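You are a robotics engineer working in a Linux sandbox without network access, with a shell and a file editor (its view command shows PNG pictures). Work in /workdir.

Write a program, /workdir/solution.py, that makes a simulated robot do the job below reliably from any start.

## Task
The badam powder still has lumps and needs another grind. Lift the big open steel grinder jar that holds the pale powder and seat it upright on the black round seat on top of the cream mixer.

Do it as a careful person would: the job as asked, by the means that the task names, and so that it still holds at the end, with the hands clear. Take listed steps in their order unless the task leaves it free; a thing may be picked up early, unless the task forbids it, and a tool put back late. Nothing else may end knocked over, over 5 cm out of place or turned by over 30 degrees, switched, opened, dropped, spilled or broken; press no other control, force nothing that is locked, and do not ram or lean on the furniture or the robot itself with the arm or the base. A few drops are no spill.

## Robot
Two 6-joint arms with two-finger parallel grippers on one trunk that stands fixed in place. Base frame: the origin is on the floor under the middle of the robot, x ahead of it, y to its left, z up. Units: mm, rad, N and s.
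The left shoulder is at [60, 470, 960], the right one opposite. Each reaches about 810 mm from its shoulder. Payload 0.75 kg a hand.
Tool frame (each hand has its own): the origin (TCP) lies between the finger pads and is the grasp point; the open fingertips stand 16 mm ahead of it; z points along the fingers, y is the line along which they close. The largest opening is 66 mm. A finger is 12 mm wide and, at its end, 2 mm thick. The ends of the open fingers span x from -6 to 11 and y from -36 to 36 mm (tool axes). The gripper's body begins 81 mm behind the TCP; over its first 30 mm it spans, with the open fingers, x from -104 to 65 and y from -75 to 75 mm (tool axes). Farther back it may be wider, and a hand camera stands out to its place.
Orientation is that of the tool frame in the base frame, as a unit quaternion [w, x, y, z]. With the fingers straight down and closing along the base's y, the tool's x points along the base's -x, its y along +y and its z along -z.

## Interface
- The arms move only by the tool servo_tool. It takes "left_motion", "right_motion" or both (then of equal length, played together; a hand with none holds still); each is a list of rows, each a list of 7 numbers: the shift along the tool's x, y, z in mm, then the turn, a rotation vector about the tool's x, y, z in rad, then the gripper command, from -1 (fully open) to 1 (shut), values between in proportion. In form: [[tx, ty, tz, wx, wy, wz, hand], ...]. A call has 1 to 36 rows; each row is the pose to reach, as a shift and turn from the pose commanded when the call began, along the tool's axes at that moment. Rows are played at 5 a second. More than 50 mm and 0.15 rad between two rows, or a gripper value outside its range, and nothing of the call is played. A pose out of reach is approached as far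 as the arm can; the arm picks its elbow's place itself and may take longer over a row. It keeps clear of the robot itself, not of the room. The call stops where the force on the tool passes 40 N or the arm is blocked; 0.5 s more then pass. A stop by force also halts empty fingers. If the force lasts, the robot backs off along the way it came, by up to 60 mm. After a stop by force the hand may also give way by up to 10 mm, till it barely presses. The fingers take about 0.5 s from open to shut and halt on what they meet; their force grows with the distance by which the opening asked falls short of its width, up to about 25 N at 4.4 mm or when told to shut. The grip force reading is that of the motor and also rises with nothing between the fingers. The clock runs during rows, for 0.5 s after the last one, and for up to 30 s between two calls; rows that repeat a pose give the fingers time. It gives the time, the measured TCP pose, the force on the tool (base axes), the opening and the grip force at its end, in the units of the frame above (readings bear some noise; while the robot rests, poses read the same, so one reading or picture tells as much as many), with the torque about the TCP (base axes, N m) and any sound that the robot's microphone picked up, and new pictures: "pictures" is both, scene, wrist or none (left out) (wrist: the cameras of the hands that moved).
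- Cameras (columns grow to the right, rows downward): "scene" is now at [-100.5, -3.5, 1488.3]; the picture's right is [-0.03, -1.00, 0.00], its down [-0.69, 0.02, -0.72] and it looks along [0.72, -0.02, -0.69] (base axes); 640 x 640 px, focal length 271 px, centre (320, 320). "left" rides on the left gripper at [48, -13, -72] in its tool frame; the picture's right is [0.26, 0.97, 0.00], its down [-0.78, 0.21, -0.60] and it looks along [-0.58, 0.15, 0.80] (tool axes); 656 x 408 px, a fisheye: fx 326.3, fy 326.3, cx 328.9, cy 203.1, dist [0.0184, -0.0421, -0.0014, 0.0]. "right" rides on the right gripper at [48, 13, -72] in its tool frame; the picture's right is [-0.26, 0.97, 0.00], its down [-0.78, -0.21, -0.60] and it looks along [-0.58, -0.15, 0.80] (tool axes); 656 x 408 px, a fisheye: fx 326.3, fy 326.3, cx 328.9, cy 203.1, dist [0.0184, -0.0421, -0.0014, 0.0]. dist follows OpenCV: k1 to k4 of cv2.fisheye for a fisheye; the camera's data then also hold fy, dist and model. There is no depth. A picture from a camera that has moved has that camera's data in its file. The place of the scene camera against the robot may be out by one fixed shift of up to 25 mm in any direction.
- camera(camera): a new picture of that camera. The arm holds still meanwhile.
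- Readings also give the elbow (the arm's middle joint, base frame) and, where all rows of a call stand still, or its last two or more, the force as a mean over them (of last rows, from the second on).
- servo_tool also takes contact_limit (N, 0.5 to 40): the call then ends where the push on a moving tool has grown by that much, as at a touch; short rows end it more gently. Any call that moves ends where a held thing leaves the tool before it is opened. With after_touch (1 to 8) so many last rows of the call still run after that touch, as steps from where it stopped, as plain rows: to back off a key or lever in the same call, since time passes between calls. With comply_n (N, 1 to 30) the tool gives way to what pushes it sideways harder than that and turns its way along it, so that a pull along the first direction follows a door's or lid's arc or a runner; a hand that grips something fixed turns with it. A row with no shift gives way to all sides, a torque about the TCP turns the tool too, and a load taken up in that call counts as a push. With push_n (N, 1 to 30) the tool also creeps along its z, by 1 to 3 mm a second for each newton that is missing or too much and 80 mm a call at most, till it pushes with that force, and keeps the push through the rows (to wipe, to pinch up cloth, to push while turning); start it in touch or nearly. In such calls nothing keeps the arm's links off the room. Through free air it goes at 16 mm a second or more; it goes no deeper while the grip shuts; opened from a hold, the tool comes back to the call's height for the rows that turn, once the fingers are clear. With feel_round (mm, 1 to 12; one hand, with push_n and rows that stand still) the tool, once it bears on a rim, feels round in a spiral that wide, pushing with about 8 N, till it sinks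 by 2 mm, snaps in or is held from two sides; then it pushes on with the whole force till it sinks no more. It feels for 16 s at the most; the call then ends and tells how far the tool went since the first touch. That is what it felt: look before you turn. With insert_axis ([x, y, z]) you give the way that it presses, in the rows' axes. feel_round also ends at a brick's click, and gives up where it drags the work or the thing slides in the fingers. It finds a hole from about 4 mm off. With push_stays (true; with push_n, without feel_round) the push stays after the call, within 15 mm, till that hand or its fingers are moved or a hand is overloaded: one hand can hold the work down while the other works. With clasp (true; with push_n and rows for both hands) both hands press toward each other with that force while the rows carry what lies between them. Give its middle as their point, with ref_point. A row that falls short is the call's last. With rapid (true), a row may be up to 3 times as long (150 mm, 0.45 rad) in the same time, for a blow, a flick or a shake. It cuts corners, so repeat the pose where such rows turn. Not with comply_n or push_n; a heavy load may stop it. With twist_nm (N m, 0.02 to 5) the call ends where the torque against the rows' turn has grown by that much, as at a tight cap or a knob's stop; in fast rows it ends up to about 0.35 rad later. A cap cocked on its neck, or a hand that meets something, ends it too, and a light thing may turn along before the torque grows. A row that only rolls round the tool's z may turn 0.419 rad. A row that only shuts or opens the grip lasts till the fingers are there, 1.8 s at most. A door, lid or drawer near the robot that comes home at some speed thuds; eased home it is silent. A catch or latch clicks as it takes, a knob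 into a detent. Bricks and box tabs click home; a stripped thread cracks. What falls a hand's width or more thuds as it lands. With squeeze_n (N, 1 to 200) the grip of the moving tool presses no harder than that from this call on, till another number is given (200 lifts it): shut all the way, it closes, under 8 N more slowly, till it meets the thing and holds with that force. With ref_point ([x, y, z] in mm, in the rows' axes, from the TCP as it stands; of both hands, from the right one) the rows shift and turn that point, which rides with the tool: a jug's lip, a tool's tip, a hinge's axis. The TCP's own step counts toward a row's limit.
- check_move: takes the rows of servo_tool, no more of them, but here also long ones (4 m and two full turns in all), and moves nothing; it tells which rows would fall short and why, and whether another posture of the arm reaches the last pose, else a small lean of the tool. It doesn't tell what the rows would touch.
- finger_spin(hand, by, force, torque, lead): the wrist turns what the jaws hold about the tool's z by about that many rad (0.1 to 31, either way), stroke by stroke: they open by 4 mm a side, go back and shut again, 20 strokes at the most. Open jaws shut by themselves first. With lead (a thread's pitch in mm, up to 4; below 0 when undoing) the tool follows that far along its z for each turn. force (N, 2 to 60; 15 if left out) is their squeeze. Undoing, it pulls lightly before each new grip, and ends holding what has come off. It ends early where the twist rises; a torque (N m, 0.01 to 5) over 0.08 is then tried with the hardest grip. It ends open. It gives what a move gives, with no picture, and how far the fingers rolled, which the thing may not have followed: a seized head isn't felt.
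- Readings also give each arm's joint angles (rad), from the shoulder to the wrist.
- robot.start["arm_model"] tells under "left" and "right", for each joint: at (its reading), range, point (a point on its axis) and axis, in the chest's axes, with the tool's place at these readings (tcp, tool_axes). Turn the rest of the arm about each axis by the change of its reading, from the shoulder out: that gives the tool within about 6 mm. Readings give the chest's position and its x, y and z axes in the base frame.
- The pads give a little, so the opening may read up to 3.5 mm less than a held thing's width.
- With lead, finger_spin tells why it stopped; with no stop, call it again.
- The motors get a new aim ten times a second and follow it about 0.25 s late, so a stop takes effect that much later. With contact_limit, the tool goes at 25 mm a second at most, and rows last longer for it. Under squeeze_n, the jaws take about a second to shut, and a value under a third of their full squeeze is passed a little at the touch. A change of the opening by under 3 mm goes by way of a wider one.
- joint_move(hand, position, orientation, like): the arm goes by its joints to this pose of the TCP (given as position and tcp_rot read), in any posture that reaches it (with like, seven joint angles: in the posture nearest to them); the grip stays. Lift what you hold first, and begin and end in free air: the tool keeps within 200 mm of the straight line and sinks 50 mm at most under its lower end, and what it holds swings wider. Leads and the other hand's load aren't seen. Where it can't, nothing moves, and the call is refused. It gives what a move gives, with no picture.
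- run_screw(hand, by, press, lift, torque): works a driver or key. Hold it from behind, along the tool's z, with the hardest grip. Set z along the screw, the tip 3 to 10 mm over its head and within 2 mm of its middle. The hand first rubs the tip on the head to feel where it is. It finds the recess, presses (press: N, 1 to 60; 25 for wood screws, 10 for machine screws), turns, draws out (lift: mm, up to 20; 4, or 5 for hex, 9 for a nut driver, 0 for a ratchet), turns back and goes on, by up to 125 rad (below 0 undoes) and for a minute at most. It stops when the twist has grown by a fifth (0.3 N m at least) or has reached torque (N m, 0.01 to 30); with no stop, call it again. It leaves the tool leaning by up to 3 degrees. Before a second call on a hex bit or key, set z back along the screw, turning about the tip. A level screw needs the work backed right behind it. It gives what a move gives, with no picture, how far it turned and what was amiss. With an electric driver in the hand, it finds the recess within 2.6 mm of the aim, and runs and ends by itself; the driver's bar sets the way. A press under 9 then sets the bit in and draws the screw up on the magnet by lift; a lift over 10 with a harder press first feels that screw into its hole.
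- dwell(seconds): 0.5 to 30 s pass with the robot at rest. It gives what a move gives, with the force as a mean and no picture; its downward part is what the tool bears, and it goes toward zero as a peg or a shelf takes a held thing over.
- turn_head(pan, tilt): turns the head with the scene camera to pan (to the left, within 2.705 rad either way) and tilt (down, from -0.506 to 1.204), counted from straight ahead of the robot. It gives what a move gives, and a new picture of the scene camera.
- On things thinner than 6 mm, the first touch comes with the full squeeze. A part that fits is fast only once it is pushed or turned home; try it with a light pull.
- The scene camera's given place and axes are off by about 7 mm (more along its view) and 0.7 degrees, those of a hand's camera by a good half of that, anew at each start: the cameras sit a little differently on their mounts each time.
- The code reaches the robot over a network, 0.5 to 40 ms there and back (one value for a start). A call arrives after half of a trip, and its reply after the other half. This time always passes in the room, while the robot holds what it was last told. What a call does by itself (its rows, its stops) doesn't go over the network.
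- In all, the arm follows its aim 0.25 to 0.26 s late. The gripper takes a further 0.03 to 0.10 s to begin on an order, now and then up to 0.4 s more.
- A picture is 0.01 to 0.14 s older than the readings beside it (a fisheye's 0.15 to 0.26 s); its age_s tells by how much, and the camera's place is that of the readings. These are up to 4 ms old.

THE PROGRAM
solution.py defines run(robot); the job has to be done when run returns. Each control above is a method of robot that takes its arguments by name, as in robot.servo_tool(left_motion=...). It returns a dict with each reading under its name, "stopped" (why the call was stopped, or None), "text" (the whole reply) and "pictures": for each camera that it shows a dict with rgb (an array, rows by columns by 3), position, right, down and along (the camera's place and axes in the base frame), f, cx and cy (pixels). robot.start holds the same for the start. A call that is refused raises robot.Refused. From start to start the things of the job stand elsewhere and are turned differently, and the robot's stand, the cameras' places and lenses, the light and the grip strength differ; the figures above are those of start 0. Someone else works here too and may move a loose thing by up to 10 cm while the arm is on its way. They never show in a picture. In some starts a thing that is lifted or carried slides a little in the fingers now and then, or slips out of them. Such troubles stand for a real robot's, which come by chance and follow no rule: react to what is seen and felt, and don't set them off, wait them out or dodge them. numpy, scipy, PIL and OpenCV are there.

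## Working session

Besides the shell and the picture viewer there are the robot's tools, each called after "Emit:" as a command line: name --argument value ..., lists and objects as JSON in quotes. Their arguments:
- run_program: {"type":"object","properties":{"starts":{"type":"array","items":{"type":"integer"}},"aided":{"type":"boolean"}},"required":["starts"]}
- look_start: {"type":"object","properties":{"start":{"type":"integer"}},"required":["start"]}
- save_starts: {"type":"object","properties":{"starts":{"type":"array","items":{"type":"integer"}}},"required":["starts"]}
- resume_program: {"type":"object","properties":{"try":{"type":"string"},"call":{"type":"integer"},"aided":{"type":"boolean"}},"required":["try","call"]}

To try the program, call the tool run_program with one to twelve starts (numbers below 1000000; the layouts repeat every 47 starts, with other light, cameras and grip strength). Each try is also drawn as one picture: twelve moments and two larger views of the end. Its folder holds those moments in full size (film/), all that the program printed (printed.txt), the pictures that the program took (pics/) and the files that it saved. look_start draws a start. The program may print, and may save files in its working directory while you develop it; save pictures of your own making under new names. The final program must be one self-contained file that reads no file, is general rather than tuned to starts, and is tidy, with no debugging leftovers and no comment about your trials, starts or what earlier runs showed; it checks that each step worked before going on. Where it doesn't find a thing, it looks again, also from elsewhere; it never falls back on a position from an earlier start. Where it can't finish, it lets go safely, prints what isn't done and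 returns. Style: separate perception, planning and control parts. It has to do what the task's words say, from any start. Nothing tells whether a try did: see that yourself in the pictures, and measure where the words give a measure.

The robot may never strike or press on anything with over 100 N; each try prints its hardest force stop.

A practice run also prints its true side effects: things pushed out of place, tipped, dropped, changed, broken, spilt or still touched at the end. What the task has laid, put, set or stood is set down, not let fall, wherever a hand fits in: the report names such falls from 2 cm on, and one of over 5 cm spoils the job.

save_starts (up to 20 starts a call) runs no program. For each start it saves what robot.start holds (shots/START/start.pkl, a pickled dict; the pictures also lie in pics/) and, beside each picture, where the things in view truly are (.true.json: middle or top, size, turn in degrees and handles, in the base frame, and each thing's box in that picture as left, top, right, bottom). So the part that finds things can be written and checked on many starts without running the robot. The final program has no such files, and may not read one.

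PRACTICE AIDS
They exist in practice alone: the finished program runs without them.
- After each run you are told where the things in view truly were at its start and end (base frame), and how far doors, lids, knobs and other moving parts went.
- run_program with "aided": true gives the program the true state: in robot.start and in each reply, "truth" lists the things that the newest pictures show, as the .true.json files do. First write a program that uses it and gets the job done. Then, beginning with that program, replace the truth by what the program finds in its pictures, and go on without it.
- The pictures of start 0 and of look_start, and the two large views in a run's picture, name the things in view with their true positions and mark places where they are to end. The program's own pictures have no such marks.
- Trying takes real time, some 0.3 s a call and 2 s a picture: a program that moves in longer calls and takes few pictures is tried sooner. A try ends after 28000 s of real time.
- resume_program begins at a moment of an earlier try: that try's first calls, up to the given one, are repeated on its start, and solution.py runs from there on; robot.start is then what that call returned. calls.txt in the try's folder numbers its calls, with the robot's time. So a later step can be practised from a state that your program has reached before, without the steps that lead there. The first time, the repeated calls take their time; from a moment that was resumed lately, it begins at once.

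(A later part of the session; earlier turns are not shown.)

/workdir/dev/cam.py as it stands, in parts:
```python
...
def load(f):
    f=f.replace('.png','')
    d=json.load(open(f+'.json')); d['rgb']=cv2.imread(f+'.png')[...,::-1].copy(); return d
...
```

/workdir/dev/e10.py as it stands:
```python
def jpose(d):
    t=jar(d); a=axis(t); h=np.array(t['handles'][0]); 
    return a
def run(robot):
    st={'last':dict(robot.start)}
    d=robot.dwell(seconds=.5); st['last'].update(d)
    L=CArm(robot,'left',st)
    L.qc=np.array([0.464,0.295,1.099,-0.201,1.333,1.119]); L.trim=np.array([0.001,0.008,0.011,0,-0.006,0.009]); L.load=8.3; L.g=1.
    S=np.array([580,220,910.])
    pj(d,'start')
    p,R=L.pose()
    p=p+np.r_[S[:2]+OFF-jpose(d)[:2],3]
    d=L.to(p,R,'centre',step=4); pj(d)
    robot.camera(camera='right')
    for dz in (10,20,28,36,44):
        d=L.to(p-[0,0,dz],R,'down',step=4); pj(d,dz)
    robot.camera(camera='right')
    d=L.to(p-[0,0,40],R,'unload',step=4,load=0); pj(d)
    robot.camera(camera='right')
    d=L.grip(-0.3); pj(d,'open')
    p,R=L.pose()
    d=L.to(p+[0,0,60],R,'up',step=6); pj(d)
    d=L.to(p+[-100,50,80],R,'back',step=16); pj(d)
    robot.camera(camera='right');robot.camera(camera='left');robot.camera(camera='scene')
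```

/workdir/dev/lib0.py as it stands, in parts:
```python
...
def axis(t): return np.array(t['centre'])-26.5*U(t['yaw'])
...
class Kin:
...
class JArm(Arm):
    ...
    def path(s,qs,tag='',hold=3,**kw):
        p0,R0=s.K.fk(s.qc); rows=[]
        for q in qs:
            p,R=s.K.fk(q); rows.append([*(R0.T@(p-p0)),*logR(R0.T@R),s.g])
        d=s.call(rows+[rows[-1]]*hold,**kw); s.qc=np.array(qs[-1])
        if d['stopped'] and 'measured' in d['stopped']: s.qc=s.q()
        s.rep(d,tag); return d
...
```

```bash
cd /workdir; (cat dev/lib0.py dev/e10.py | sed 's/robot.camera(camera=.[a-z]*.)/pass/g'; echo "OFF=np.array([9,0]); JArm.rep=lambda *a:None") > solution.py
```

```text
(no output)
```

Emit:
resume_program --try "runs/010_start0" --call 33 --aided true

```text
start 0: the program ran to its end; ended at 87 s after 11 calls; force stops 0; side effects: none; picture: runs/014_start0/film.png
truly, at the start (base frame, mm): big grinder jar middle [484.0, -57.0, 833.0], turned -60.0 degrees; mixer jar seat top [580.0, 220.0, 910.0], turned 90.0 degrees; mixer motor coupler middle [580.0, 220.0, 932.0], turned to -0.0 degrees (shut 0.0, open 360.0); mixer grinder middle [582.0, 220.0, 847.0], turned 90.0 degrees; flour sieve middle [415.0, -285.0, 784.0], turned 90.0 degrees
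truly, at the end (base frame, mm): big grinder jar middle [593.0, 198.0, 983.0], turned -55.0 degrees; big grinder jar lid pin middle [629.0, 145.0, 1053.0], slid to -0.0 (shut 0.0, open 3.0); flour sieve middle [415.0, -285.0, 784.0], turned 90.0 degrees; mixer grinder middle [582.0, 220.0, 847.0], turned 90.0 degrees; mixer grinder plug middle [550.0, 608.0, 930.0], turned 0.0 degrees; mixer grinder cord middle [501.0, 468.0, 784.0]; socket switch middle [650.0, 610.0, 930.0], turned to 9.0 degrees (shut -9.0, open 9.0); small grinder jar lid middle [780.0, 444.0, 884.0], turned 125.0 degrees; steel milk jug middle [416.0, -441.0, 828.0], turned -120.0 degrees; big grinder jar lid middle [829.0, 96.0, 780.0], turned 110.0 degrees
truly, parts that move: mixer motor coupler turns from 0 (shut) to 360 (open) degrees: -0 at the start, -0 to 22.8 on the way, 22.8 at the end; big grinder jar lid pin slides from 0 (shut) to 3 (open) mm: -0 at the start, -0 to -0 on the way, -0 at the end; socket switch turns from -9 (shut) to 9 (open) degrees: 9 at the start, 9 to 9 on the way, 9 at the end; dial turns from 0 (shut) to 355 (open) degrees: 0 at the start, 0 to 0 on the way, 0 at the end
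   JAR start [ 567.685  215.882 1018.   ] [584.0, 195.0, 1018.0] yaw -52.0 tilt 3 [939.0, 1097.0] [[637.0, 125.0, 1043.0]] []
      err [-0.8 -0.  -0.9] [-0.3  0.5 -0.2] eq [  3  -1   1 -11  -5   6]
   JAR  [ 587.685  219.882 1020.   ] [604.0, 199.0, 1020.0] yaw -52.0 tilt 3 [942.0, 1099.0] [[657.0, 129.0, 1045.0]] []
      err [0.2 0.2 0.6] [-0.3  0.  -0.4] eq [ 3  2  0 -7  3 11]
   JAR 10 [ 589.052  220.164 1012.   ] [605.0, 199.0, 1012.0] yaw -53.0 tilt 3 [934.0, 1091.0] [[657.0, 129.0, 1037.0]] []
      err [-0.3  0.5  4.4] [-0.5 -0.2 -0.2] eq [  3   5   6 -11  -2   9]
   JAR 20 [ 589.052  219.164 1006.   ] [605.0, 198.0, 1006.0] yaw -53.0 tilt 2 [929.0, 1084.0] [[657.0, 129.0, 1032.0]] []
      err [1.8 1.9 8.9] [-0.9 -1.1  0.2] eq [ 7 10  7 -8  6  0]
   JAR 28 [ 590.052  219.164 1005.   ] [606.0, 198.0, 1005.0] yaw -53.0 tilt 1 [931.0, 1080.0] [[658.0, 129.0, 1033.0]] []
      err [ 3.6  5.6 15.6] [-0.6 -2.1  0.7] eq [10 18 13  4  6  0]
   JAR 36 [ 590.052  220.164 1006.   ] [606.0, 199.0, 1006.0] yaw -53.0 tilt 2 [929.0, 1083.0] [[658.0, 131.0, 1036.0]] []
      err [ 5.9  8.  21.8] [-0.7 -3.1  0.7] eq [14 25 20 11 11  1]
   JAR 44 [ 590.8    220.708 1006.   ] [606.0, 199.0, 1006.0] yaw -55.0 tilt 4 [927.0, 1086.0] [[657.0, 130.0, 1037.0]] []
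      err [ 4.9 10.1 17.6] [-0.6 -2.5  1. ] eq [17 25  8  9 13  1]
   JAR  [ 590.424  222.439 1007.   ] [606.0, 201.0, 1007.0] yaw -54.0 tilt 5 [926.0, 1088.0] [[659.0, 134.0, 1038.0]] []
   JAR open [577.8   219.708 983.   ] [593.0, 198.0, 983.0] yaw -55.0 tilt 0 [910.0, 1056.0] [[644.0, 128.0, 1012.0]] []
      err [-0.8  0.8  1.6] [-0.6  0.1  0.5] eq [ 4  4 -2 -8  1 -9]
   JAR  [577.8   219.708 983.   ] [593.0, 198.0, 983.0] yaw -55.0 tilt 0 [910.0, 1056.0] [[644.0, 128.0, 1012.0]] []
      err [-0.4  0.9 -2.2] [-0.8  0.1  0.5] eq [  7   4 -12 -12  10  -5]
   JAR  [577.8   219.708 983.   ] [593.0, 198.0, 983.0] yaw -55.0 tilt 0 [910.0, 1056.0] [[644.0, 128.0, 1012.0]] []
```

```bash
cd /workdir; python - <<'EOF'
import sys,pickle,json; sys.path.insert(0,'dev')
from lib0 import *
for i in range(20):
    s=pickle.load(open(f'shots/{i}/start.pkl','rb'))
    T={}
    for c in ('scene','left','right'):
        for t in json.load(open(f'shots/{i}/pics/000_{c}.true.json'))['things']: T[t['name']]=t
    if i==0:
        for h in ('left','right'):
            K=Kin(s,h); print(K.rng.T); print(K.pt,K.ax,K.tcp,K.q0)
        print(s['pictures']['scene'].keys(), s['pictures']['left'].keys())
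    j=T.get('big grinder jar'); m=T.get('mixer grinder'); A=axis(j)
    print(i,A[:2].round(),j['yaw'],j['size'],j['foot_top_z'],m and (m['centre'],m['size'],m['yaw']),'rL %.0f rR %.0f'%(np.hypot(A[0]-60,A[1]-470),np.hypot(A[0]-60,A[1]+470)),np.array(s['left_position']).round(),np.array(s['right_position']).round(),s['head pan, tilt'],round(s['pictures']['scene']['f']),round(s['pictures']['left']['f']),s['chest position'])
EOF
```

```text
[[-3.054 -1.815  0.035 -3.054 -1.833 -3.054]
 [ 3.054  1.222  3.107  3.054  2.199  3.054]]
[[  60.   469.9  912. ]
 [  60.   469.9  960. ]
 [ 111.5  409.6 1255.4]
 [ 237.3  262.6 1306.1]
 [ 300.2  189.1 1331.5]
 [ 299.6  189.8 1226.7]] [[ 0.     0.    -1.   ]
 [ 0.76   0.65   0.   ]
 [ 0.76   0.65   0.   ]
 [-0.629  0.735 -0.254]
 [ 0.76   0.65   0.   ]
 [ 0.005 -0.006  1.   ]] [ 299.2  190.4 1131.7] [ 0.863  0.066  1.248 -0.     1.836  0.862]
[[-3.054 -1.815  0.035 -3.054 -1.833 -3.054]
 [ 3.054  1.222  3.107  3.054  2.199  3.054]]
[[  60.  -470.1  911.9]
 [  60.  -470.1  960. ]
 [ 161.3 -279.1 1176.4]
 [ 246.1 -119.3 1261.5]
 [ 288.5  -39.3 1304.1]
 [ 287.8  -40.5 1199.4]] [[ 0.     0.     1.   ]
 [-0.883  0.469  0.   ]
 [-0.883  0.469  0.   ]
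 [ 0.424  0.799  0.426]
 [-0.884  0.468  0.   ]
 [-0.007 -0.012 -1.   ]] [ 287.2  -41.6 1104.4] [1.083 0.589 0.542 0.    2.024 1.081]
dict_keys(['position', 'right', 'down', 'along', 'f', 'cx', 'cy', 'age_s', 'rgb']) dict_keys(['position', 'right', 'down', 'along', 'f', 'cx', 'cy', 'fy', 'dist', 'model', 'age_s', 'rgb'])
0 [471. -34.] -60.0 [193.0, 140.0, 146.0] [760.0, 906.0] ([582.0, 220.0, 847.0], [190.0, 194.0, 173.0], 90.0) rL 650 rR 599 [ 300.  190. 1132.] [ 287.  -42. 1104.] [-0.033, 0.759] 271 326 [-0.0, -0.1, 960.0]
1 [553.  14.] 135.0 [193.0, 140.0, 146.0] [760.0, 906.0] ([582.0, 270.0, 847.0], [190.0, 194.0, 173.0], 90.0) rL 671 rR 691 [ 362.  302. 1106.] [ 283.  -65. 1104.] [0.26, 0.632] 257 326 [-0.1, -0.1, 960.0]
2 [470.  20.] -112.0 [193.0, 140.0, 146.0] [760.0, 906.0] ([532.0, 270.0, 847.0], [190.0, 194.0, 173.0], 90.0) rL 609 rR 639 [ 276.  223. 1159.] [ 301. -470. 1158.] [0.152, 0.833] 245 326 [0.0, -0.0, 960.2]
3 [442. -20.] -149.0 [193.0, 140.0, 146.0] [760.0, 906.0] ([532.0, 220.0, 847.0], [190.0, 194.0, 173.0], 90.0) rL 621 rR 590 [ 338.  246. 1106.] [ 282.  -68. 1104.] [-0.017, 0.742] 290 326 [-0.1, 0.1, 960.0]
4 [486. -17.] -174.0 [193.0, 140.0, 146.0] [760.0, 906.0] ([582.0, 220.0, 847.0], [190.0, 194.0, 173.0], 90.0) rL 647 rR 622 [ 299.  191. 1106.] [ 289.  -32. 1104.] [-0.017, 0.853] 302 326 [0.1, 0.0, 959.9]
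5 [512.  29.] -91.0 [193.0, 140.0, 146.0] [760.0, 906.0] ([532.0, 270.0, 847.0], [190.0, 194.0, 173.0], 90.0) rL 631 rR 674 [ 372.  291. 1106.] [ 301. -470. 1158.] [0.131, 0.892] 305 326 [-0.0, -0.0, 960.1]
6 [482.  16.] 58.0 [193.0, 140.0, 146.0] [760.0, 906.0] ([582.0, 270.0, 847.0], [190.0, 194.0, 173.0], 90.0) rL 620 rR 643 [ 359.  318. 1106.] [ 287.  -47. 1104.] [0.019, 0.799] 309 326 [0.1, 0.0, 959.9]
7 [458.  46.] -150.0 [193.0, 140.0, 146.0] [760.0, 906.0] ([532.0, 270.0, 847.0], [190.0, 194.0, 173.0], 90.0) rL 581 rR 652 [ 316.  274. 1106.] [ 286.  -48. 1104.] [0.37, 0.866] 244 326 [0.0, -0.0, 960.0]
8 [635. -81.] -136.0 [193.0, 140.0, 146.0] [760.0, 906.0] ([532.0, 270.0, 847.0], [190.0, 194.0, 173.0], 90.0) rL 796 rR 695 [ 260.  128. 1106.] [ 363. -675. 1093.] [0.033, 0.805] 253 326 [-0.0, -0.0, 960.0]
9 [537. -13.] 69.0 [193.0, 140.0, 146.0] [760.0, 906.0] ([532.0, 270.0, 847.0], [190.0, 194.0, 173.0], 90.0) rL 678 rR 660 [ 339.  246. 1106.] [ 300. -470. 1158.] [0.316, 0.918] 304 326 [-0.0, -0.2, 960.2]
10 [474.  47.] -19.0 [193.0, 140.0, 146.0] [760.0, 906.0] ([582.0, 270.0, 847.0], [190.0, 194.0, 173.0], 90.0) rL 592 rR 662 [ 352.  280. 1106.] [ 301. -470. 1158.] [0.089, 0.798] 310 326 [-0.1, 0.1, 959.8]
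11 [436.  10.] -75.0 [193.0, 140.0, 146.0] [760.0, 906.0] ([532.0, 220.0, 847.0], [190.0, 194.0, 173.0], 90.0) rL 595 rR 610 [ 301.  188. 1105.] [ 283.  -67. 1105.] [0.101, 0.752] 302 326 [0.1, 0.2, 960.1]
12 [570.  11.] -27.0 [193.0, 140.0, 146.0] [760.0, 906.0] ([582.0, 220.0, 847.0], [190.0, 194.0, 173.0], 90.0) rL 686 rR 701 [ 355.  270. 1106.] [ 285.  -53. 1104.] [-0.052, 0.702] 300 326 [-0.0, 0.1, 960.1]
13 [634. -50.] -170.0 [193.0, 140.0, 146.0] [760.0, 906.0] ([582.0, 270.0, 847.0], [190.0, 194.0, 173.0], 90.0) rL 775 rR 711 [ 312.  169. 1105.] [ 368. -667. 1092.] [0.201, 0.773] 286 326 [-0.0, -0.0, 960.1]
14 [516. -32.] 85.0 [193.0, 140.0, 146.0] [760.0, 906.0] ([582.0, 220.0, 847.0], [190.0, 194.0, 173.0], 90.0) rL 678 rR 632 [ 310.  172. 1105.] [ 276.  -89. 1104.] [0.131, 0.611] 277 326 [0.1, -0.1, 960.1]
15 [ 596. -125.] -123.0 [193.0, 140.0, 146.0] [760.0, 906.0] ([532.0, 220.0, 847.0], [190.0, 194.0, 173.0], 90.0) rL 801 rR 638 [ 306.  180. 1106.] [ 346. -699. 1090.] [-0.009, 0.918] 284 326 [-0.0, 0.0, 960.0]
16 [603. -55.] 73.0 [193.0, 140.0, 146.0] [760.0, 906.0] ([582.0, 270.0, 847.0], [190.0, 194.0, 173.0], 90.0) rL 756 rR 683 [ 306.  179. 1106.] [ 371. -663. 1097.] [0.175, 0.733] 324 326 [-0.1, 0.1, 959.9]
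17 [485. -38.] 30.0 [193.0, 140.0, 146.0] [760.0, 906.0] ([532.0, 220.0, 847.0], [190.0, 194.0, 173.0], 90.0) rL 663 rR 606 [ 310.  171. 1106.] [ 284.  -58. 1104.] [0.033, 0.848] 272 326 [0.0, -0.1, 959.9]
18 [644. -76.] -180.0 [193.0, 140.0, 146.0] [760.0, 906.0] ([582.0, 220.0, 847.0], [190.0, 194.0, 173.0], 90.0) rL 799 rR 704 [ 295.  197. 1148.] [ 356. -685. 1092.] [0.161, 0.778] 250 326 [0.0, -0.1, 960.1]
19 [488.  20.] 7.0 [193.0, 140.0, 146.0] [760.0, 906.0] ([582.0, 220.0, 847.0], [190.0, 194.0, 173.0], 90.0) rL 621 rR 650 [ 296.  194. 1134.] [ 289.  -30. 1104.] [0.086, 0.724] 327 326 [-0.1, 0.1, 960.0]
```

```bash
mkdir -p /workdir/src; cd /workdir; cat > src/p0_base.py <<'EOF'
"""Seat the big open grinder jar on the mixer.

The jar is pinched by its rim. It is about as heavy as a hand can bear, so it is first slid over the
table to where the left arm is strong enough, then lifted, lined up with the seat by eye and lowered.
Units are mm, N and degrees, except for joint angles and rotation vectors (rad).
"""
from collections import namedtuple

import cv2
import numpy as np
from scipy import ndimage
from scipy.spatial.transform import Rotation

# ======================================================================================================
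# Shapes and geometry
# ======================================================================================================

TABLE_Z = 760.0
RIM_RADIUS, RIM_HEIGHT, FOOT_RADIUS = 65.0, 144.5, 70.0
HANDLE_REACH, HANDLE_HALF_WIDTH = 123.0, 10.0
JAR_WEIGHT = 8.3
MIXER_HALF_WIDTH, MIXER_CORNER = 96.0, 45.0
SEAT_HEIGHT, BOSS_HEIGHT = 150.0, 23.0
UP = np.array([0.0, 0.0, 1.0])

Jar = namedtuple("Jar", "xy handle")
Mixer = namedtuple("Mixer", "xy yaw")


class Trouble(Exception):
    """A step did not work."""


def heading(degrees):
    a = np.radians(degrees)
    return np.stack([np.cos(a), np.sin(a), np.zeros_like(a)], -1)


def bearing(v):
    return np.degrees(np.arctan2(v[..., 1], v[..., 0]))


def wrap(degrees):
    return (degrees + 180.0) % 360.0 - 180.0


def norm(v):
    return np.linalg.norm(v, axis=-1)


def at_height(xy, z):
    return np.array([xy[0], xy[1], z], float)


def turn(rotvec):
    return Rotation.from_rotvec(rotvec).as_matrix()


def yawed(degrees):
    return turn(UP * np.radians(degrees))


def rotvec_of(matrix):
    return Rotation.from_matrix(matrix).as_rotvec()


def orthonormal(matrix):
    u, _, v = np.linalg.svd(matrix)
    return u @ v


def tool_axes(toward, lean):
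    """Fingers leaning from straight down toward a heading, closing level across it."""
    return yawed(toward) @ turn([0.0, -np.radians(lean), 0.0]) @ np.diag([-1.0, 1.0, -1.0])

EOF
cat > src/p2_plan.py <<'EOF'

# ======================================================================================================
# Planning
# ======================================================================================================

UPPER_ARM, FOREARM, HAND_LENGTH = 306.0, 300.0, 200.0
PINCH_RADIUS, PINCH_DEPTH = 63.0, 19.0
TABLE_ROLL, CARRY_ROLL = 4.0, 13.0      # outward roll of the hand that keeps the jar level
CARRY_LEAN = 20.0                       # with more lean the hanging jar tips in the fingers
EASY_SPAN, MAX_SPAN = 545.0, 598.0      # from shoulder to wrist
MAX_LIFT_LOAD = 42.0                    # sag of the shoulder (mrad) beyond which it may not rise
CLEARANCE = 20.0
HAND_POINTS = np.array([[x * wide, y * out, z]
                        for wide, out, z in ((9, 36, 16), (15, 50, -20), (20, 65, -55))
                        for x in (-1, 1) for y in (-1, 1)]
                       + [[x, y, -81] for x in (-104, -20, 65) for y in (-75, 0, 75)]
                       + [[65, y, -55] for y in (-35, 35)], float)

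Pinch = namedtuple("Pinch", "angle side lean")
Slide = namedtuple("Slide", "hand pinch path turns carry")


def pinch_pose(rim, pinch, turned=0.0, roll=TABLE_ROLL):
    """The tool's pose with one finger inside the rim (given by its centre) and one outside."""
    angle = pinch.angle + turned
    out = heading(angle)
    axes = turn(np.cross(UP, out) * np.radians(roll)) @ tool_axes(angle + 90.0 * pinch.side, pinch.lean)
    return rim + PINCH_RADIUS * out - PINCH_DEPTH * UP, axes


def backed_off(position, axes, above_rim):
    """The place along the tool's axis where the fingertips of a pinch pose are above the rim."""
    return position - axes[:, 2] * (16.0 + (PINCH_DEPTH + above_rim) / -axes[2, 2])


def wrist_offset(shoulder, position, axes):
    return position - HAND_LENGTH * axes[:, 2] - shoulder


def shoulder_sag(elbow_radius, wrist_radius, load_moment):
    """How far (mrad) the shoulder gives under the arm and a load (N mm)."""
    return 0.035 * elbow_radius + 0.04 * wrist_radius + 0.0051 * load_moment


def lift_load(shoulder, rim, position, axes):
    wrist = wrist_offset(shoulder, position, axes)
    rise = np.arctan2(wrist[2], norm(wrist[:2])) + np.arccos(min(1.0, norm(wrist) / (UPPER_ARM + FOREARM)))
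    return shoulder_sag(UPPER_ARM * np.cos(rise), norm(wrist[:2]), JAR_WEIGHT * norm((rim - shoulder)[:2]))


def gap_to_mixer(mixer, xy):
    d = np.abs((xy - mixer.xy) @ yawed(mixer.yaw)[:2, :2]) - (MIXER_HALF_WIDTH - MIXER_CORNER)
    return norm(np.maximum(d, 0.0)) + np.minimum(d.max(-1), 0.0) - MIXER_CORNER


def jar_gap(mixer, path, handles):
    """Room between the mixer and the jar with its handle, at each point of a path."""
    tips = path + HANDLE_REACH * heading(handles)[..., :2]
    return np.minimum(gap_to_mixer(mixer, path) - FOOT_RADIUS, gap_to_mixer(mixer, tips) - HANDLE_HALF_WIDTH)


def hand_gap(mixer, position, axes):
    points = position + HAND_POINTS @ axes.T
    above = points[:, 2] - (TABLE_Z + SEAT_HEIGHT)
    beside_boss = np.maximum(norm(points[:, :2] - mixer.xy) - FOOT_RADIUS, above - BOSS_HEIGHT)
    return min(np.maximum(gap_to_mixer(mixer, points[:, :2]), above).min(), beside_boss.min())


def clear_of_handle(pinch, handle):
    """A leaning hand needs more room behind the pinch than ahead of it."""
    ahead = wrap(handle - pinch.angle) * pinch.side
    return ahead > 42.0 or ahead < -(45.0 if pinch.lean <= CARRY_LEAN else 95.0)


def pinch_options(shoulder, jar, mixer, leans, max_span):
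    """Reachable pinches with a cost for each."""
    rim = at_height(jar.xy, TABLE_Z + RIM_HEIGHT)
    options = []
    for lean in leans:
        for side in (-1, 1):
            for aside in range(10, 101, 10):
                pinch = Pinch(bearing(shoulder - rim) + side * aside, side, lean)
                position, axes = pinch_pose(rim, pinch)
                span = max(norm(wrist_offset(shoulder, p, axes))
                           for p in (position, backed_off(position, axes, 25.0)))
                if span < max_span and clear_of_handle(pinch, jar.handle) and hand_gap(mixer, position, axes) > 12.0:
                    near_handle = max(0.0, 65.0 - abs(wrap(jar.handle - pinch.angle))) / 15.0
                    options.append((max(0.0, span - EASY_SPAN) / 8.0 + lean / 20.0 + near_handle, pinch))
    return options


def slide_options(jar, mixer, goals):
    """Free ways over the table to the goals, curving round the mixer and turning the jar as needed."""
    t = np.linspace(0.0, 1.0, 25)[:, None]
    needed = np.minimum(CLEARANCE, jar_gap(mixer, jar.xy, np.array(jar.handle)) - 2.0 + 40.0 * t[:, 0] ** 2)
    options = []
    for goal in goals:
        corner = np.array([goal[0], jar.xy[1]])
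        for turned in (0, -15, 15, -30, 30, -45, 45, -60, 60):
            for bend in (0.0, 0.5, 1.0):
                via = (1.0 - bend) * (jar.xy + goal) / 2.0 + bend * corner
                path = (1.0 - t) ** 2 * jar.xy + 2.0 * t * (1.0 - t) * via + t ** 2 * goal
                turns = turned * t[:, 0]
                gap = jar_gap(mixer, path, jar.handle + turns)
                if np.all(gap > needed):
                    tight = max(0.0, 2.0 * CLEARANCE - gap[8:].min()) / 8.0
                    options.append((abs(turned) / 25.0 + tight + bend / 4.0, path, turns))
                    break
    return options


def cheapest_slide(hand, shoulder, mixer, pinches, slides, end_cost, carry):
    """The best pair of pinch and way along which the hand itself stays clear, as (cost, slide)."""
    ranked = []
    for pinch_cost, pinch in pinches:
        for slide_cost, path, turns in slides:
            extra = end_cost(pinch, path[-1], turns[-1])
            if extra is not None:
                ranked.append((pinch_cost + slide_cost + extra, Slide(hand, pinch, path, turns, carry)))
    for cost, slide in sorted(ranked, key=lambda item: item[0]):
        poses = [pinch_pose(at_height(xy, TABLE_Z + RIM_HEIGHT), slide.pinch, turned)
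                 for xy, turned in zip(slide.path[::3], slide.turns[::3])]
        if all(hand_gap(mixer, *pose) > 10.0 and norm(wrist_offset(shoulder, *pose)) < MAX_SPAN for pose in poses):
            return cost, slide
    return np.inf, None


def spots(mixer, edge_x, shoulder, nearest, farthest):
    """Places on the table in front of the mixer's right side, within a range from the left shoulder."""
    grid = [np.array([edge_x + ahead, mixer.xy[1] - aside])
            for ahead in range(80, 150, 20) for aside in range(90, 300, 15)]
    return [xy for xy in grid if nearest < norm(xy - shoulder[:2]) < farthest]


def plan_slide(shoulders, jar, mixer, edge_x):
    """Slide the jar to where the left hand can lift it, or else to where that hand can take it over."""
    left = shoulders["left"]

    def lift_cost(pinch, goal, turned):
        rim = at_height(goal, TABLE_Z + RIM_HEIGHT)
        load = lift_load(left, rim, *pinch_pose(rim, pinch, turned))
        aside = wrap(pinch.angle + turned - bearing(left - rim)) * pinch.side
        return max(0.0, load - 36.0) / 1.5 if load < MAX_LIFT_LOAD and -20.0 < aside < 100.0 else None

    cost, slide = cheapest_slide("left", left, mixer, pinch_options(left, jar, mixer, [CARRY_LEAN], 568.0),
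                                 slide_options(jar, mixer, spots(mixer, edge_x, left, 400.0, 520.0)), lift_cost, True)
    if slide:
        return slide

    choices = []
    slides = slide_options(jar, mixer, spots(mixer, edge_x + 30.0, left, 560.0, 610.0))
    for hand, shoulder in shoulders.items():
        def handover_cost(pinch, goal, turned):
            span = norm(wrist_offset(shoulder, *pinch_pose(at_height(goal, TABLE_Z + RIM_HEIGHT), pinch, turned)))
            pushing = 1.0 - np.cos(np.radians(pinch.angle - bearing(goal - jar.xy)))
            return max(0.0, span - EASY_SPAN) / 8.0 + pushing

        pinches = pinch_options(shoulder, jar, mixer, [20.0, 30.0, 40.0, 50.0], MAX_SPAN)
        choices.append(cheapest_slide(hand, shoulder, mixer, pinches, slides, handover_cost, False))
    cost, slide = min(choices, key=lambda item: item[0])
    if slide is None:
        raise Trouble("neither hand can get at the jar's rim")
    return slide


def park_pose(hand):
    side = 1.0 if hand == "left" else -1.0
    return np.array([290.0, 350.0 * side, 1110.0]), tool_axes(-30.0 * side, 0.0)


def jar_view_pose(shoulder, xy):
    """From here the hand's camera sees the whole jar just beyond the fingertips."""
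    toward, distance = bearing(xy - shoulder[:2]), norm(xy - shoulder[:2])
    radius = min(distance - 130.0, 480.0)
    position = at_height(shoulder[:2], TABLE_Z + RIM_HEIGHT + 160.0) + radius * heading(toward)
    return position, tool_axes(toward, np.interp(distance - radius, [130.0, 330.0], [15.0, 42.0]))


def seat_view_pose(mixer, toward):
    """From here the right hand's camera sees the mixer and a jar above it between the fingers."""
    return at_height(mixer.xy, TABLE_Z + SEAT_HEIGHT + 55.0) - 280.0 * heading(toward), tool_axes(toward - 6.0, 42.0)

EOF
cat > dev/tplan.py <<'EOF'
import sys,json,time
exec(open('src/p0_base.py').read()+open('src/p2_plan.py').read())
np.set_printoptions(precision=0,suppress=True)
SH={'left':np.array([60,470,960.]),'right':np.array([60,-470,960.])}
def lay(i):
    T={}
    for c in ('scene','left','right'):
        for t in json.load(open(f'shots/{i}/pics/000_{c}.true.json'))['things']: T[t['name']]=t
    j=T['big grinder jar']; return Jar((np.array(j['centre'])-26.5*heading(j['yaw']))[:2],j['yaw']),Mixer(np.array(T['mixer grinder']['centre'][:2])-[2,0],0.)
for i in range(20):
    jar,m=lay(i)
    for k in range(3):
        t=time.time(); s=plan_slide(SH,jar,m,m.xy[0]-270)
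        sh=SH[s.hand]; rim=at_height(jar.xy,904.5); r2=at_height(s.path[-1],904.5)
        print(i,jar.xy,round(jar.handle),s.hand,'aside %.0f lean %.0f'%(wrap(s.pinch.angle-bearing(sh-rim)),s.pinch.lean),'D %.0f'%norm(wrist_offset(sh,*pinch_pose(rim,s.pinch))),'goal',s.path[-1]-m.xy,'r %.0f'%norm(s.path[-1]-SH['left'][:2]),'turn',s.turns[-1],'load %.1f'%lift_load(sh,r2,*pinch_pose(r2,s.pinch,s.turns[-1])),'gap %.0f'%jar_gap(m,s.path,jar.handle+s.turns).min(),s.carry,'%.1fs'%(time.time()-t))
        if s.carry: break
        jar=Jar(s.path[-1],jar.handle+s.turns[-1])
EOF
python dev/tplan.py
```

```text
0 [471. -34.] -60 left aside -40 lean 20 D 559 goal [-190.  -90.] r 474 turn 0.0 load 39.1 gap 27 True 0.0s
1 [553.  14.] 135 left aside 100 lean 50 D 544 goal [-160. -285.] r 604 turn 0.0 load 53.8 gap 79 False 0.3s
1 [420. -15.] 135 left aside 80 lean 20 D 539 goal [-190.  -90.] r 439 turn 0.0 load 36.2 gap 29 True 0.1s
2 [470.  20.] -112 left aside -20 lean 20 D 528 goal [-190. -135.] r 437 turn 0.0 load 35.8 gap 40 True 0.2s
3 [442. -20.] -149 left aside -40 lean 20 D 531 goal [-190. -120.] r 464 turn 0.0 load 38.0 gap 36 True 0.1s
4 [486. -17.] -174 left aside -40 lean 20 D 557 goal [-190. -120.] r 496 turn 0.0 load 41.5 gap 36 True 0.0s
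5 [512.  29.] -91 left aside 40 lean 20 D 541 goal [-190. -150.] r 448 turn 0.0 load 36.3 gap 37 True 0.2s
6 [482.  16.] 58 left aside 30 lean 20 D 533 goal [-190. -105.] r 449 turn 15.0 load 36.4 gap 29 True 0.1s
7 [458.  46.] -150 left aside -40 lean 20 D 492 goal [-190. -150.] r 448 turn 0.0 load 36.3 gap 43 True 0.2s
8 [635. -81.] -136 right aside -90 lean 50 D 549 goal [-100. -225.] r 563 turn 0.0 load 56.8 gap 66 False 0.1s
8 [430.  45.] -136 left aside -20 lean 20 D 484 goal [-190. -135.] r 437 turn 0.0 load 35.7 gap 43 True 0.2s
9 [537. -13.] 69 right aside -50 lean 30 D 545 goal [-120. -270.] r 586 turn 0.0 load 50.1 gap 51 False 0.7s
9 [410.   0.] 69 left aside 40 lean 20 D 497 goal [-190. -150.] r 448 turn 0.0 load 36.3 gap 33 True 0.1s
10 [474.  47.] -19 left aside -40 lean 20 D 503 goal [-190. -120.] r 460 turn 0.0 load 37.5 gap 36 True 0.1s
11 [436.  10.] -75 left aside -30 lean 20 D 508 goal [-190.  -90.] r 440 turn 0.0 load 35.6 gap 29 True 0.1s
12 [570.  11.] -27 left aside 60 lean 40 D 544 goal [-160. -240.] r 608 turn 0.0 load 51.4 gap 43 False 0.4s
12 [420. -20.] -27 left aside 50 lean 20 D 519 goal [-190.  -90.] r 474 turn 0.0 load 39.1 gap 29 True 0.1s
13 [634. -50.] -170 right aside 70 lean 50 D 545 goal [-160. -285.] r 604 turn 0.0 load 47.5 gap 134 False 0.1s
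13 [420. -15.] -170 left aside -30 lean 20 D 517 goal [-190. -105.] r 449 turn 0.0 load 36.4 gap 34 True 0.1s
14 [516. -32.] 85 right aside -50 lean 20 D 543 goal [-160. -240.] r 608 turn 30.0 load 50.5 gap 24 False 0.5s
14 [420. -20.] 115 left aside 60 lean 20 D 524 goal [-190.  -90.] r 474 turn 0.0 load 39.2 gap 29 True 0.0s
15 [ 596. -125.] -123 right aside -40 lean 20 D 547 goal [-160. -270.] r 605 turn 0.0 load 44.8 gap 127 False 0.2s
15 [370. -50.] -123 left aside 50 lean 20 D 517 goal [-190. -105.] r 452 turn 0.0 load 36.7 gap 34 True 0.1s
16 [603. -55.] 73 right aside -50 lean 40 D 544 goal [-160. -285.] r 604 turn 0.0 load 48.2 gap 74 False 0.5s
16 [420. -15.] 73 left aside 50 lean 20 D 515 goal [-190. -105.] r 449 turn 0.0 load 36.4 gap 34 True 0.1s
17 [485. -38.] 30 right aside -40 lean 20 D 516 goal [-160. -270.] r 605 turn 0.0 load 44.4 gap 91 False 0.8s
17 [370. -50.] 30 left aside 80 lean 20 D 541 goal [-190. -120.] r 464 turn -45.0 load 38.2 gap 40 True 0.1s
18 [644. -76.] -180 right aside 70 lean 50 D 538 goal [-160. -240.] r 608 turn 0.0 load 47.2 gap 95 False 0.1s
18 [420. -20.] -180 left aside -30 lean 20 D 521 goal [-190.  -90.] r 474 turn 0.0 load 39.1 gap 29 True 0.0s
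19 [488.  20.] 7 left aside 70 lean 20 D 545 goal [-190.  -90.] r 474 turn -30.0 load 39.1 gap 29 True 0.0s
```

```bash
cd /workdir; cat > src/p3_control.py <<'EOF'

# ======================================================================================================
# Control
# ======================================================================================================


class Chain:
    """Kinematics of one arm, from the robot's own model."""

    def __init__(self, start, hand):
        model = start["arm_model"][hand]
        chest, origin = np.array(start["chest axes"]).T, np.array(start["chest position"])
        self.active = [i for i, (low, high) in enumerate(model["range"]) if high > low]
        self.home = np.array(model["at"])[self.active]
        self.limits = np.array(model["range"])[self.active].T
        self.points = np.array(model["point"])[self.active] @ chest.T + origin
        axes = np.array(model["axis"])[self.active] @ chest.T
        self.axes = axes / norm(axes)[:, None]
        self.tcp = chest @ model["tcp"] + origin
        self.tool = orthonormal(chest @ np.array(model["tool_axes"]).T)
        self.shoulder = self.points[1]

    def forward(self, joints):
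        """The tool's position, its axes and the Jacobian."""
        rotation, shift, axes, points = np.eye(3), np.zeros(3), [], []
        for axis, point, step in zip(self.axes, self.points, turn(self.axes * (joints - self.home)[:, None])):
            axes.append(rotation @ axis)
            points.append(rotation @ point + shift)
            shift = shift + rotation @ (point - step @ point)
            rotation = rotation @ step
        position = rotation @ self.tcp + shift
        jacobian = np.vstack([np.cross(axes, position - np.array(points)).T, np.array(axes).T])
        return position, rotation @ self.tool, jacobian

    def inverse(self, position, axes, joints):
        weights = np.array([1.0, 1.0, 1.0, 200.0, 200.0, 200.0])
        for _ in range(60):
            at, rotation, jacobian = self.forward(joints)
            miss = np.r_[position - at, rotvec_of(axes @ rotation.T)] * weights
            jacobian = jacobian * weights[:, None]
            step = np.linalg.solve(jacobian.T @ jacobian + 25.0 * np.eye(6), jacobian.T @ miss)
            joints = np.clip(joints + step * min(1.0, 0.3 / (np.abs(step).max() + 1e-9)), *self.limits)
            if np.abs(step).max() < 1e-4:
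                break
        if norm(miss) > 4.0:
            raise Trouble("a pose is out of reach")
        return joints


class Arm:
    """Moves one soft arm, leading each joint by what gravity and friction will take away."""

    def __init__(self, robot, hand, readings):
        self.robot, self.hand, self.readings = robot, hand, readings
        self.chain = Chain(robot.start, hand)
        self.grip, self.load, self.trim = -1.0, 0.0, np.zeros(6)
        self.aim = self.joints + self.lead(self.joints, 0.0, 0.0)

    @property
    def joints(self):
        return np.array(self.readings[self.hand + "_joint angles"])[self.chain.active]

    @property
    def pose(self):
        return self.chain.forward(self.joints)[:2]

    @property
    def opening(self):
        return self.readings[self.hand + "_grip_width"]

    def lead(self, joints, directions, load):
        jacobian = self.chain.forward(joints)[2]
        tool = -jacobian[2, 1]
        elbow, wrist = tool + jacobian[2, 2], tool + jacobian[2, 4] * np.cos(joints[3])
        gravity = np.array([0.0, -shoulder_sag(elbow, wrist, load * tool), -(0.022 + 0.0028 * load) * (tool - elbow),
                            0.0, 0.007 * load * jacobian[2, 4], 0.0])
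        friction = np.array([2.0, 9.5 + 0.37 * abs(gravity[1]), 4.0, 3.0, 3.0, 3.0])
        return (gravity + directions * friction) / 1000.0 + self.trim

    def send(self, aims):
        """Play joint aims as rows; returns why the call was stopped, or None."""
        origin, frame, _ = self.chain.forward(self.aim)
        rows = []
        for aim in aims:
            position, axes, _ = self.chain.forward(aim)
            rows.append([float(v) for v in (*(position - origin) @ frame, *rotvec_of(frame.T @ axes), self.grip)])
        reply = self.robot.servo_tool(pictures="none", **{self.hand + "_motion": rows})
        self.readings.update(reply)
        self.aim = aims[-1]
        if reply["stopped"]:
            self.aim = self.joints + self.lead(self.joints, np.eye(6)[1], self.load) - self.trim
        return reply["stopped"]

    def follow(self, path, load):
        """Run through joint angles while the load changes to the one given, then ease off the friction."""
        reached, directions, aims = self.joints, np.zeros(6), [self.aim]
        for i, joints in enumerate(path):
            ahead = path[min(i + 2, len(path) - 1)] - reached
            directions = np.where(np.abs(ahead) > 0.002, np.sign(ahead), directions * (i >= len(path) - 2))
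            reached = np.where(directions * (joints - reached) > 0.0, joints, reached)
            aims.append(joints + self.lead(joints, directions, np.interp(i + 1, [0, 4], [self.load, load])))
        self.load = load
        aims += [aims[-1]] * 2 + [path[-1] + self.lead(path[-1], 0.0, load)] * 2
        rows = []
        for a, b in zip(aims, aims[1:]):
            (p, r, _), (q, s, _) = self.chain.forward(a), self.chain.forward(b)
            parts = int(max(norm(q - p) / 45.0, norm(rotvec_of(r.T @ s)) / 0.135)) + 1
            rows += [a + (b - a) * (k + 1) / parts for k in range(parts)]
        for first in range(0, len(rows), 36):
            stopped = self.send(rows[first:first + 36])
            if stopped:
                return stopped
        return None

    def joint_path(self, poses, step):
        joints, (position, axes), path = self.joints, self.pose, []
        for goal, goal_axes in poses:
            rotvec = rotvec_of(axes.T @ goal_axes)
            parts = int(max(norm(goal - position) / step, norm(rotvec) / (0.003 * step))) + 1
            for share in np.arange(1, parts + 1) / parts:
                joints = self.chain.inverse(position + (goal - position) * share, axes @ turn(rotvec * share), joints)
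                path.append(joints)
            position, axes = goal, goal_axes
        return path

    def through(self, poses, step=25.0, load=None):
        """Go through tool poses, step mm a row. Friction alone can trip the force stop, so go on after
        a stop for as long as the arm makes headway."""
        load = self.load if load is None else load
        idle = 0
        while idle < 3:
            before = self.pose[0]
            path = self.joint_path(poses, step)
            stopped = self.follow(path, load)
            if not stopped:
                return path[-1]
            if self.grip > 0.0 and not self.holds():
                raise Trouble("the jar left the fingers")
            nearest = int(np.argmin([norm(position - self.pose[0]) for position, _ in poses]))
            poses = poses[min(nearest + 1, len(poses) - 1):] if nearest else poses
            idle += 1 if norm(poses[-1][0] - before) - norm(poses[-1][0] - self.pose[0]) < 5.0 else 0.25
        raise Trouble("the %s arm is held up (%s)" % (self.hand, stopped))

    def to(self, position, axes, step=25.0, load=None, tolerance=None):
        """Go to a pose in a straight line; with a tolerance, trim away what is left of the miss."""
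        joints = self.through([(position, axes)], step, load)
        for _ in range(2 if tolerance else 0):
            if norm(self.pose[0] - position) < tolerance:
                break
            self.trim = np.clip(self.trim + 0.7 * (joints - self.joints), -0.04, 0.04)
            joints = self.through([(position, axes)], step)

    def fingers(self, grip):
        self.grip = grip
        self.send([self.aim] * 6)

    def holds(self):
        return 1.0 < self.opening < 14.0

    def picture(self):
        return View(self.robot.camera(camera=self.hand)["pictures"][self.hand])

EOF
cat > src/aided_job.py <<'EOF'

np.set_printoptions(precision=1,suppress=True,linewidth=200)
import json
class View:
    def __init__(s,d): s.d=d
LOG=[]
class Spy:
    def __init__(s,r): s.r=r; s.start=r.start; s.T={}; s.n=0; s.note(r.start); s.Refused=r.Refused
    def note(s,d):
        for t in d.get('truth',[]): s.T[t['name']]=t
        s.fresh=any(t['name']=='big grinder jar' for t in d.get('truth',[]))
    def __getattr__(s,k):
        def f(**kw):
            d=getattr(s.r,k)(**kw); s.n+=1; s.note(d)
            if k=='servo_tool':
                h='left' if 'left_motion' in kw else 'right'
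                t=s.T.get('big grinder jar')
                print(s.n,h[0],'t%.0f'%d['time'],np.array(d[h+'_position']),'F',np.array(d[h+'_wrist_force']).round(),'w',d[h+'_grip_width'],'| jar' if s.fresh else '| old',t and (s.jar().xy,t['yaw'],t['tilt'],t['foot_top_z']),d['stopped'] or '')
            elif k=='camera':
                LOG.append(dict(call=s.n,camera=kw['camera'],tag=s.tag,T=dict(s.T),fresh=s.fresh)); json.dump(LOG,open('log.json','w'))
            return d
        return f
    def jar(s):
        t=s.T['big grinder jar']; return Jar((np.array(t['centre'])-26.5*heading(t['yaw']))[:2],t['yaw'])
    def mixer(s): return Mixer(np.array(s.T['mixer grinder']['centre'][:2])-[2,0],0.)
def run(robot):
    robot=Spy(robot); rd=dict(robot.start)
    arms={h:Arm(robot,h,rd) for h in ('left','right')}
    SH={h:a.chain.shoulder for h,a in arms.items()}
    def pic(c,tag): robot.tag=tag; print('  pic',c,tag); robot.camera(camera=c)
    def to(a,p,R,**kw):
        a.to(p,R,**kw); print('     err',a.pose[0]-p,np.degrees(rotvec_of(a.pose[1]@R.T)),'trim',a.trim*1000)
    for h,a in arms.items(): to(a,*park_pose(h),step=40)
    RZ=TABLE_Z+RIM_HEIGHT
    for attempt in range(5):
        pic('scene','survey'); jar=robot.jar(); mixer=robot.mixer()
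        s=plan_slide(SH,jar,mixer,mixer.xy[0]-270); a=arms[s.hand]
        to(a,*jar_view_pose(SH[s.hand],jar.xy),step=40); pic(s.hand,'view'); 
        if norm(robot.jar().xy-jar.xy)>3:
            print('MOVED',jar,robot.jar()); to(a,*park_pose(s.hand),step=40); continue
        print('PLAN',s.hand,s.pinch,s.path[-1],s.turns[-1],s.carry)
        p,R=pinch_pose(at_height(jar.xy,RZ),s.pinch)
        to(a,backed_off(p,R,25)+20*UP,R,step=35)
        to(a,backed_off(p,R,25),R,step=15,tolerance=3); pic(s.hand,'pre')
        if norm(robot.jar().xy-jar.xy)>3:
            print('MOVED',jar,robot.jar()); to(a,*park_pose(s.hand),step=40); continue
        to(a,p,R,step=10,tolerance=2.5); pic(s.hand,'straddle')
        a.fingers(1.); pic(s.hand,'held')
        poses=[pinch_pose(at_height(xy,RZ),s.pinch,t) for xy,t in zip(s.path[1:],s.turns[1:])]
        a.through(poses,step=16)
        print('     slide err',a.pose[0]-poses[-1][0],robot.jar().xy-s.path[-1],wrap(robot.jar().handle-jar.handle-s.turns[-1]))
        if not s.carry:
            a.fingers(-1.); p,R=poses[-1]; to(a,backed_off(p,R,25),R,step=12); to(a,*park_pose(s.hand),step=40); continue
        pic('left','slid'); pic('scene','slid')
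        xy=s.path[-1]
        to(a,*pinch_pose(at_height(xy,RZ+30),s.pinch,s.turns[-1],CARRY_ROLL),step=12,load=JAR_WEIGHT)
        to(a,*pinch_pose(at_height(xy,RZ+200),s.pinch,s.turns[-1],CARRY_ROLL),step=14,tolerance=6)
        if not a.holds():
            print('LOST'); a.load=0; a.fingers(-1.); to(a,*park_pose('left'),step=30); continue
        pic('left','lifted'); pic('scene','lifted')
        pin=Pinch(bearing(SH['left'][:2]-mixer.xy)+32*s.pinch.side,s.pinch.side,CARRY_LEAN)
        back=heading(bearing(SH['left'][:2]-mixer.xy))[:2]
        p,R=pinch_pose(at_height(mixer.xy+8*back,RZ+200),pin,0,CARRY_ROLL)
        to(a,p,R,step=14)
        if not a.holds():
            print('LOST'); a.load=0; a.fingers(-1.); to(a,*park_pose('left'),step=30); continue
        r=arms['right']
        for hd in (68,30,50):
            to(r,*seat_view_pose(mixer,hd),step=40); pic('right','hover%d'%hd)
        pic('scene','hover')
        for k in range(2):
            t=robot.T['big grinder jar']; p=a.pose[0]+np.r_[mixer.xy-robot.jar().xy,1016-t['centre'][2]]
            to(a,p,R,step=5)
        pic('right','low')
        t=robot.T['big grinder jar']; p=p+[0,0,983-t['centre'][2]]
        to(a,p-4*UP,R,step=4); to(a,p,R,step=4,load=0.); pic('right','down')
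        a.fingers(-1.); to(a,backed_off(p,R,30),R,step=10); pic('left','after'); to(a,*park_pose('left'),step=35)
        pic('right','end'); pic('scene','end')
        to(r,*park_pose('right'),step=40)
        break
EOF
cat src/p0_base.py src/p2_plan.py src/p3_control.py src/aided_job.py > solution.py; python -c "import solution"
```

```text
(no output)
```

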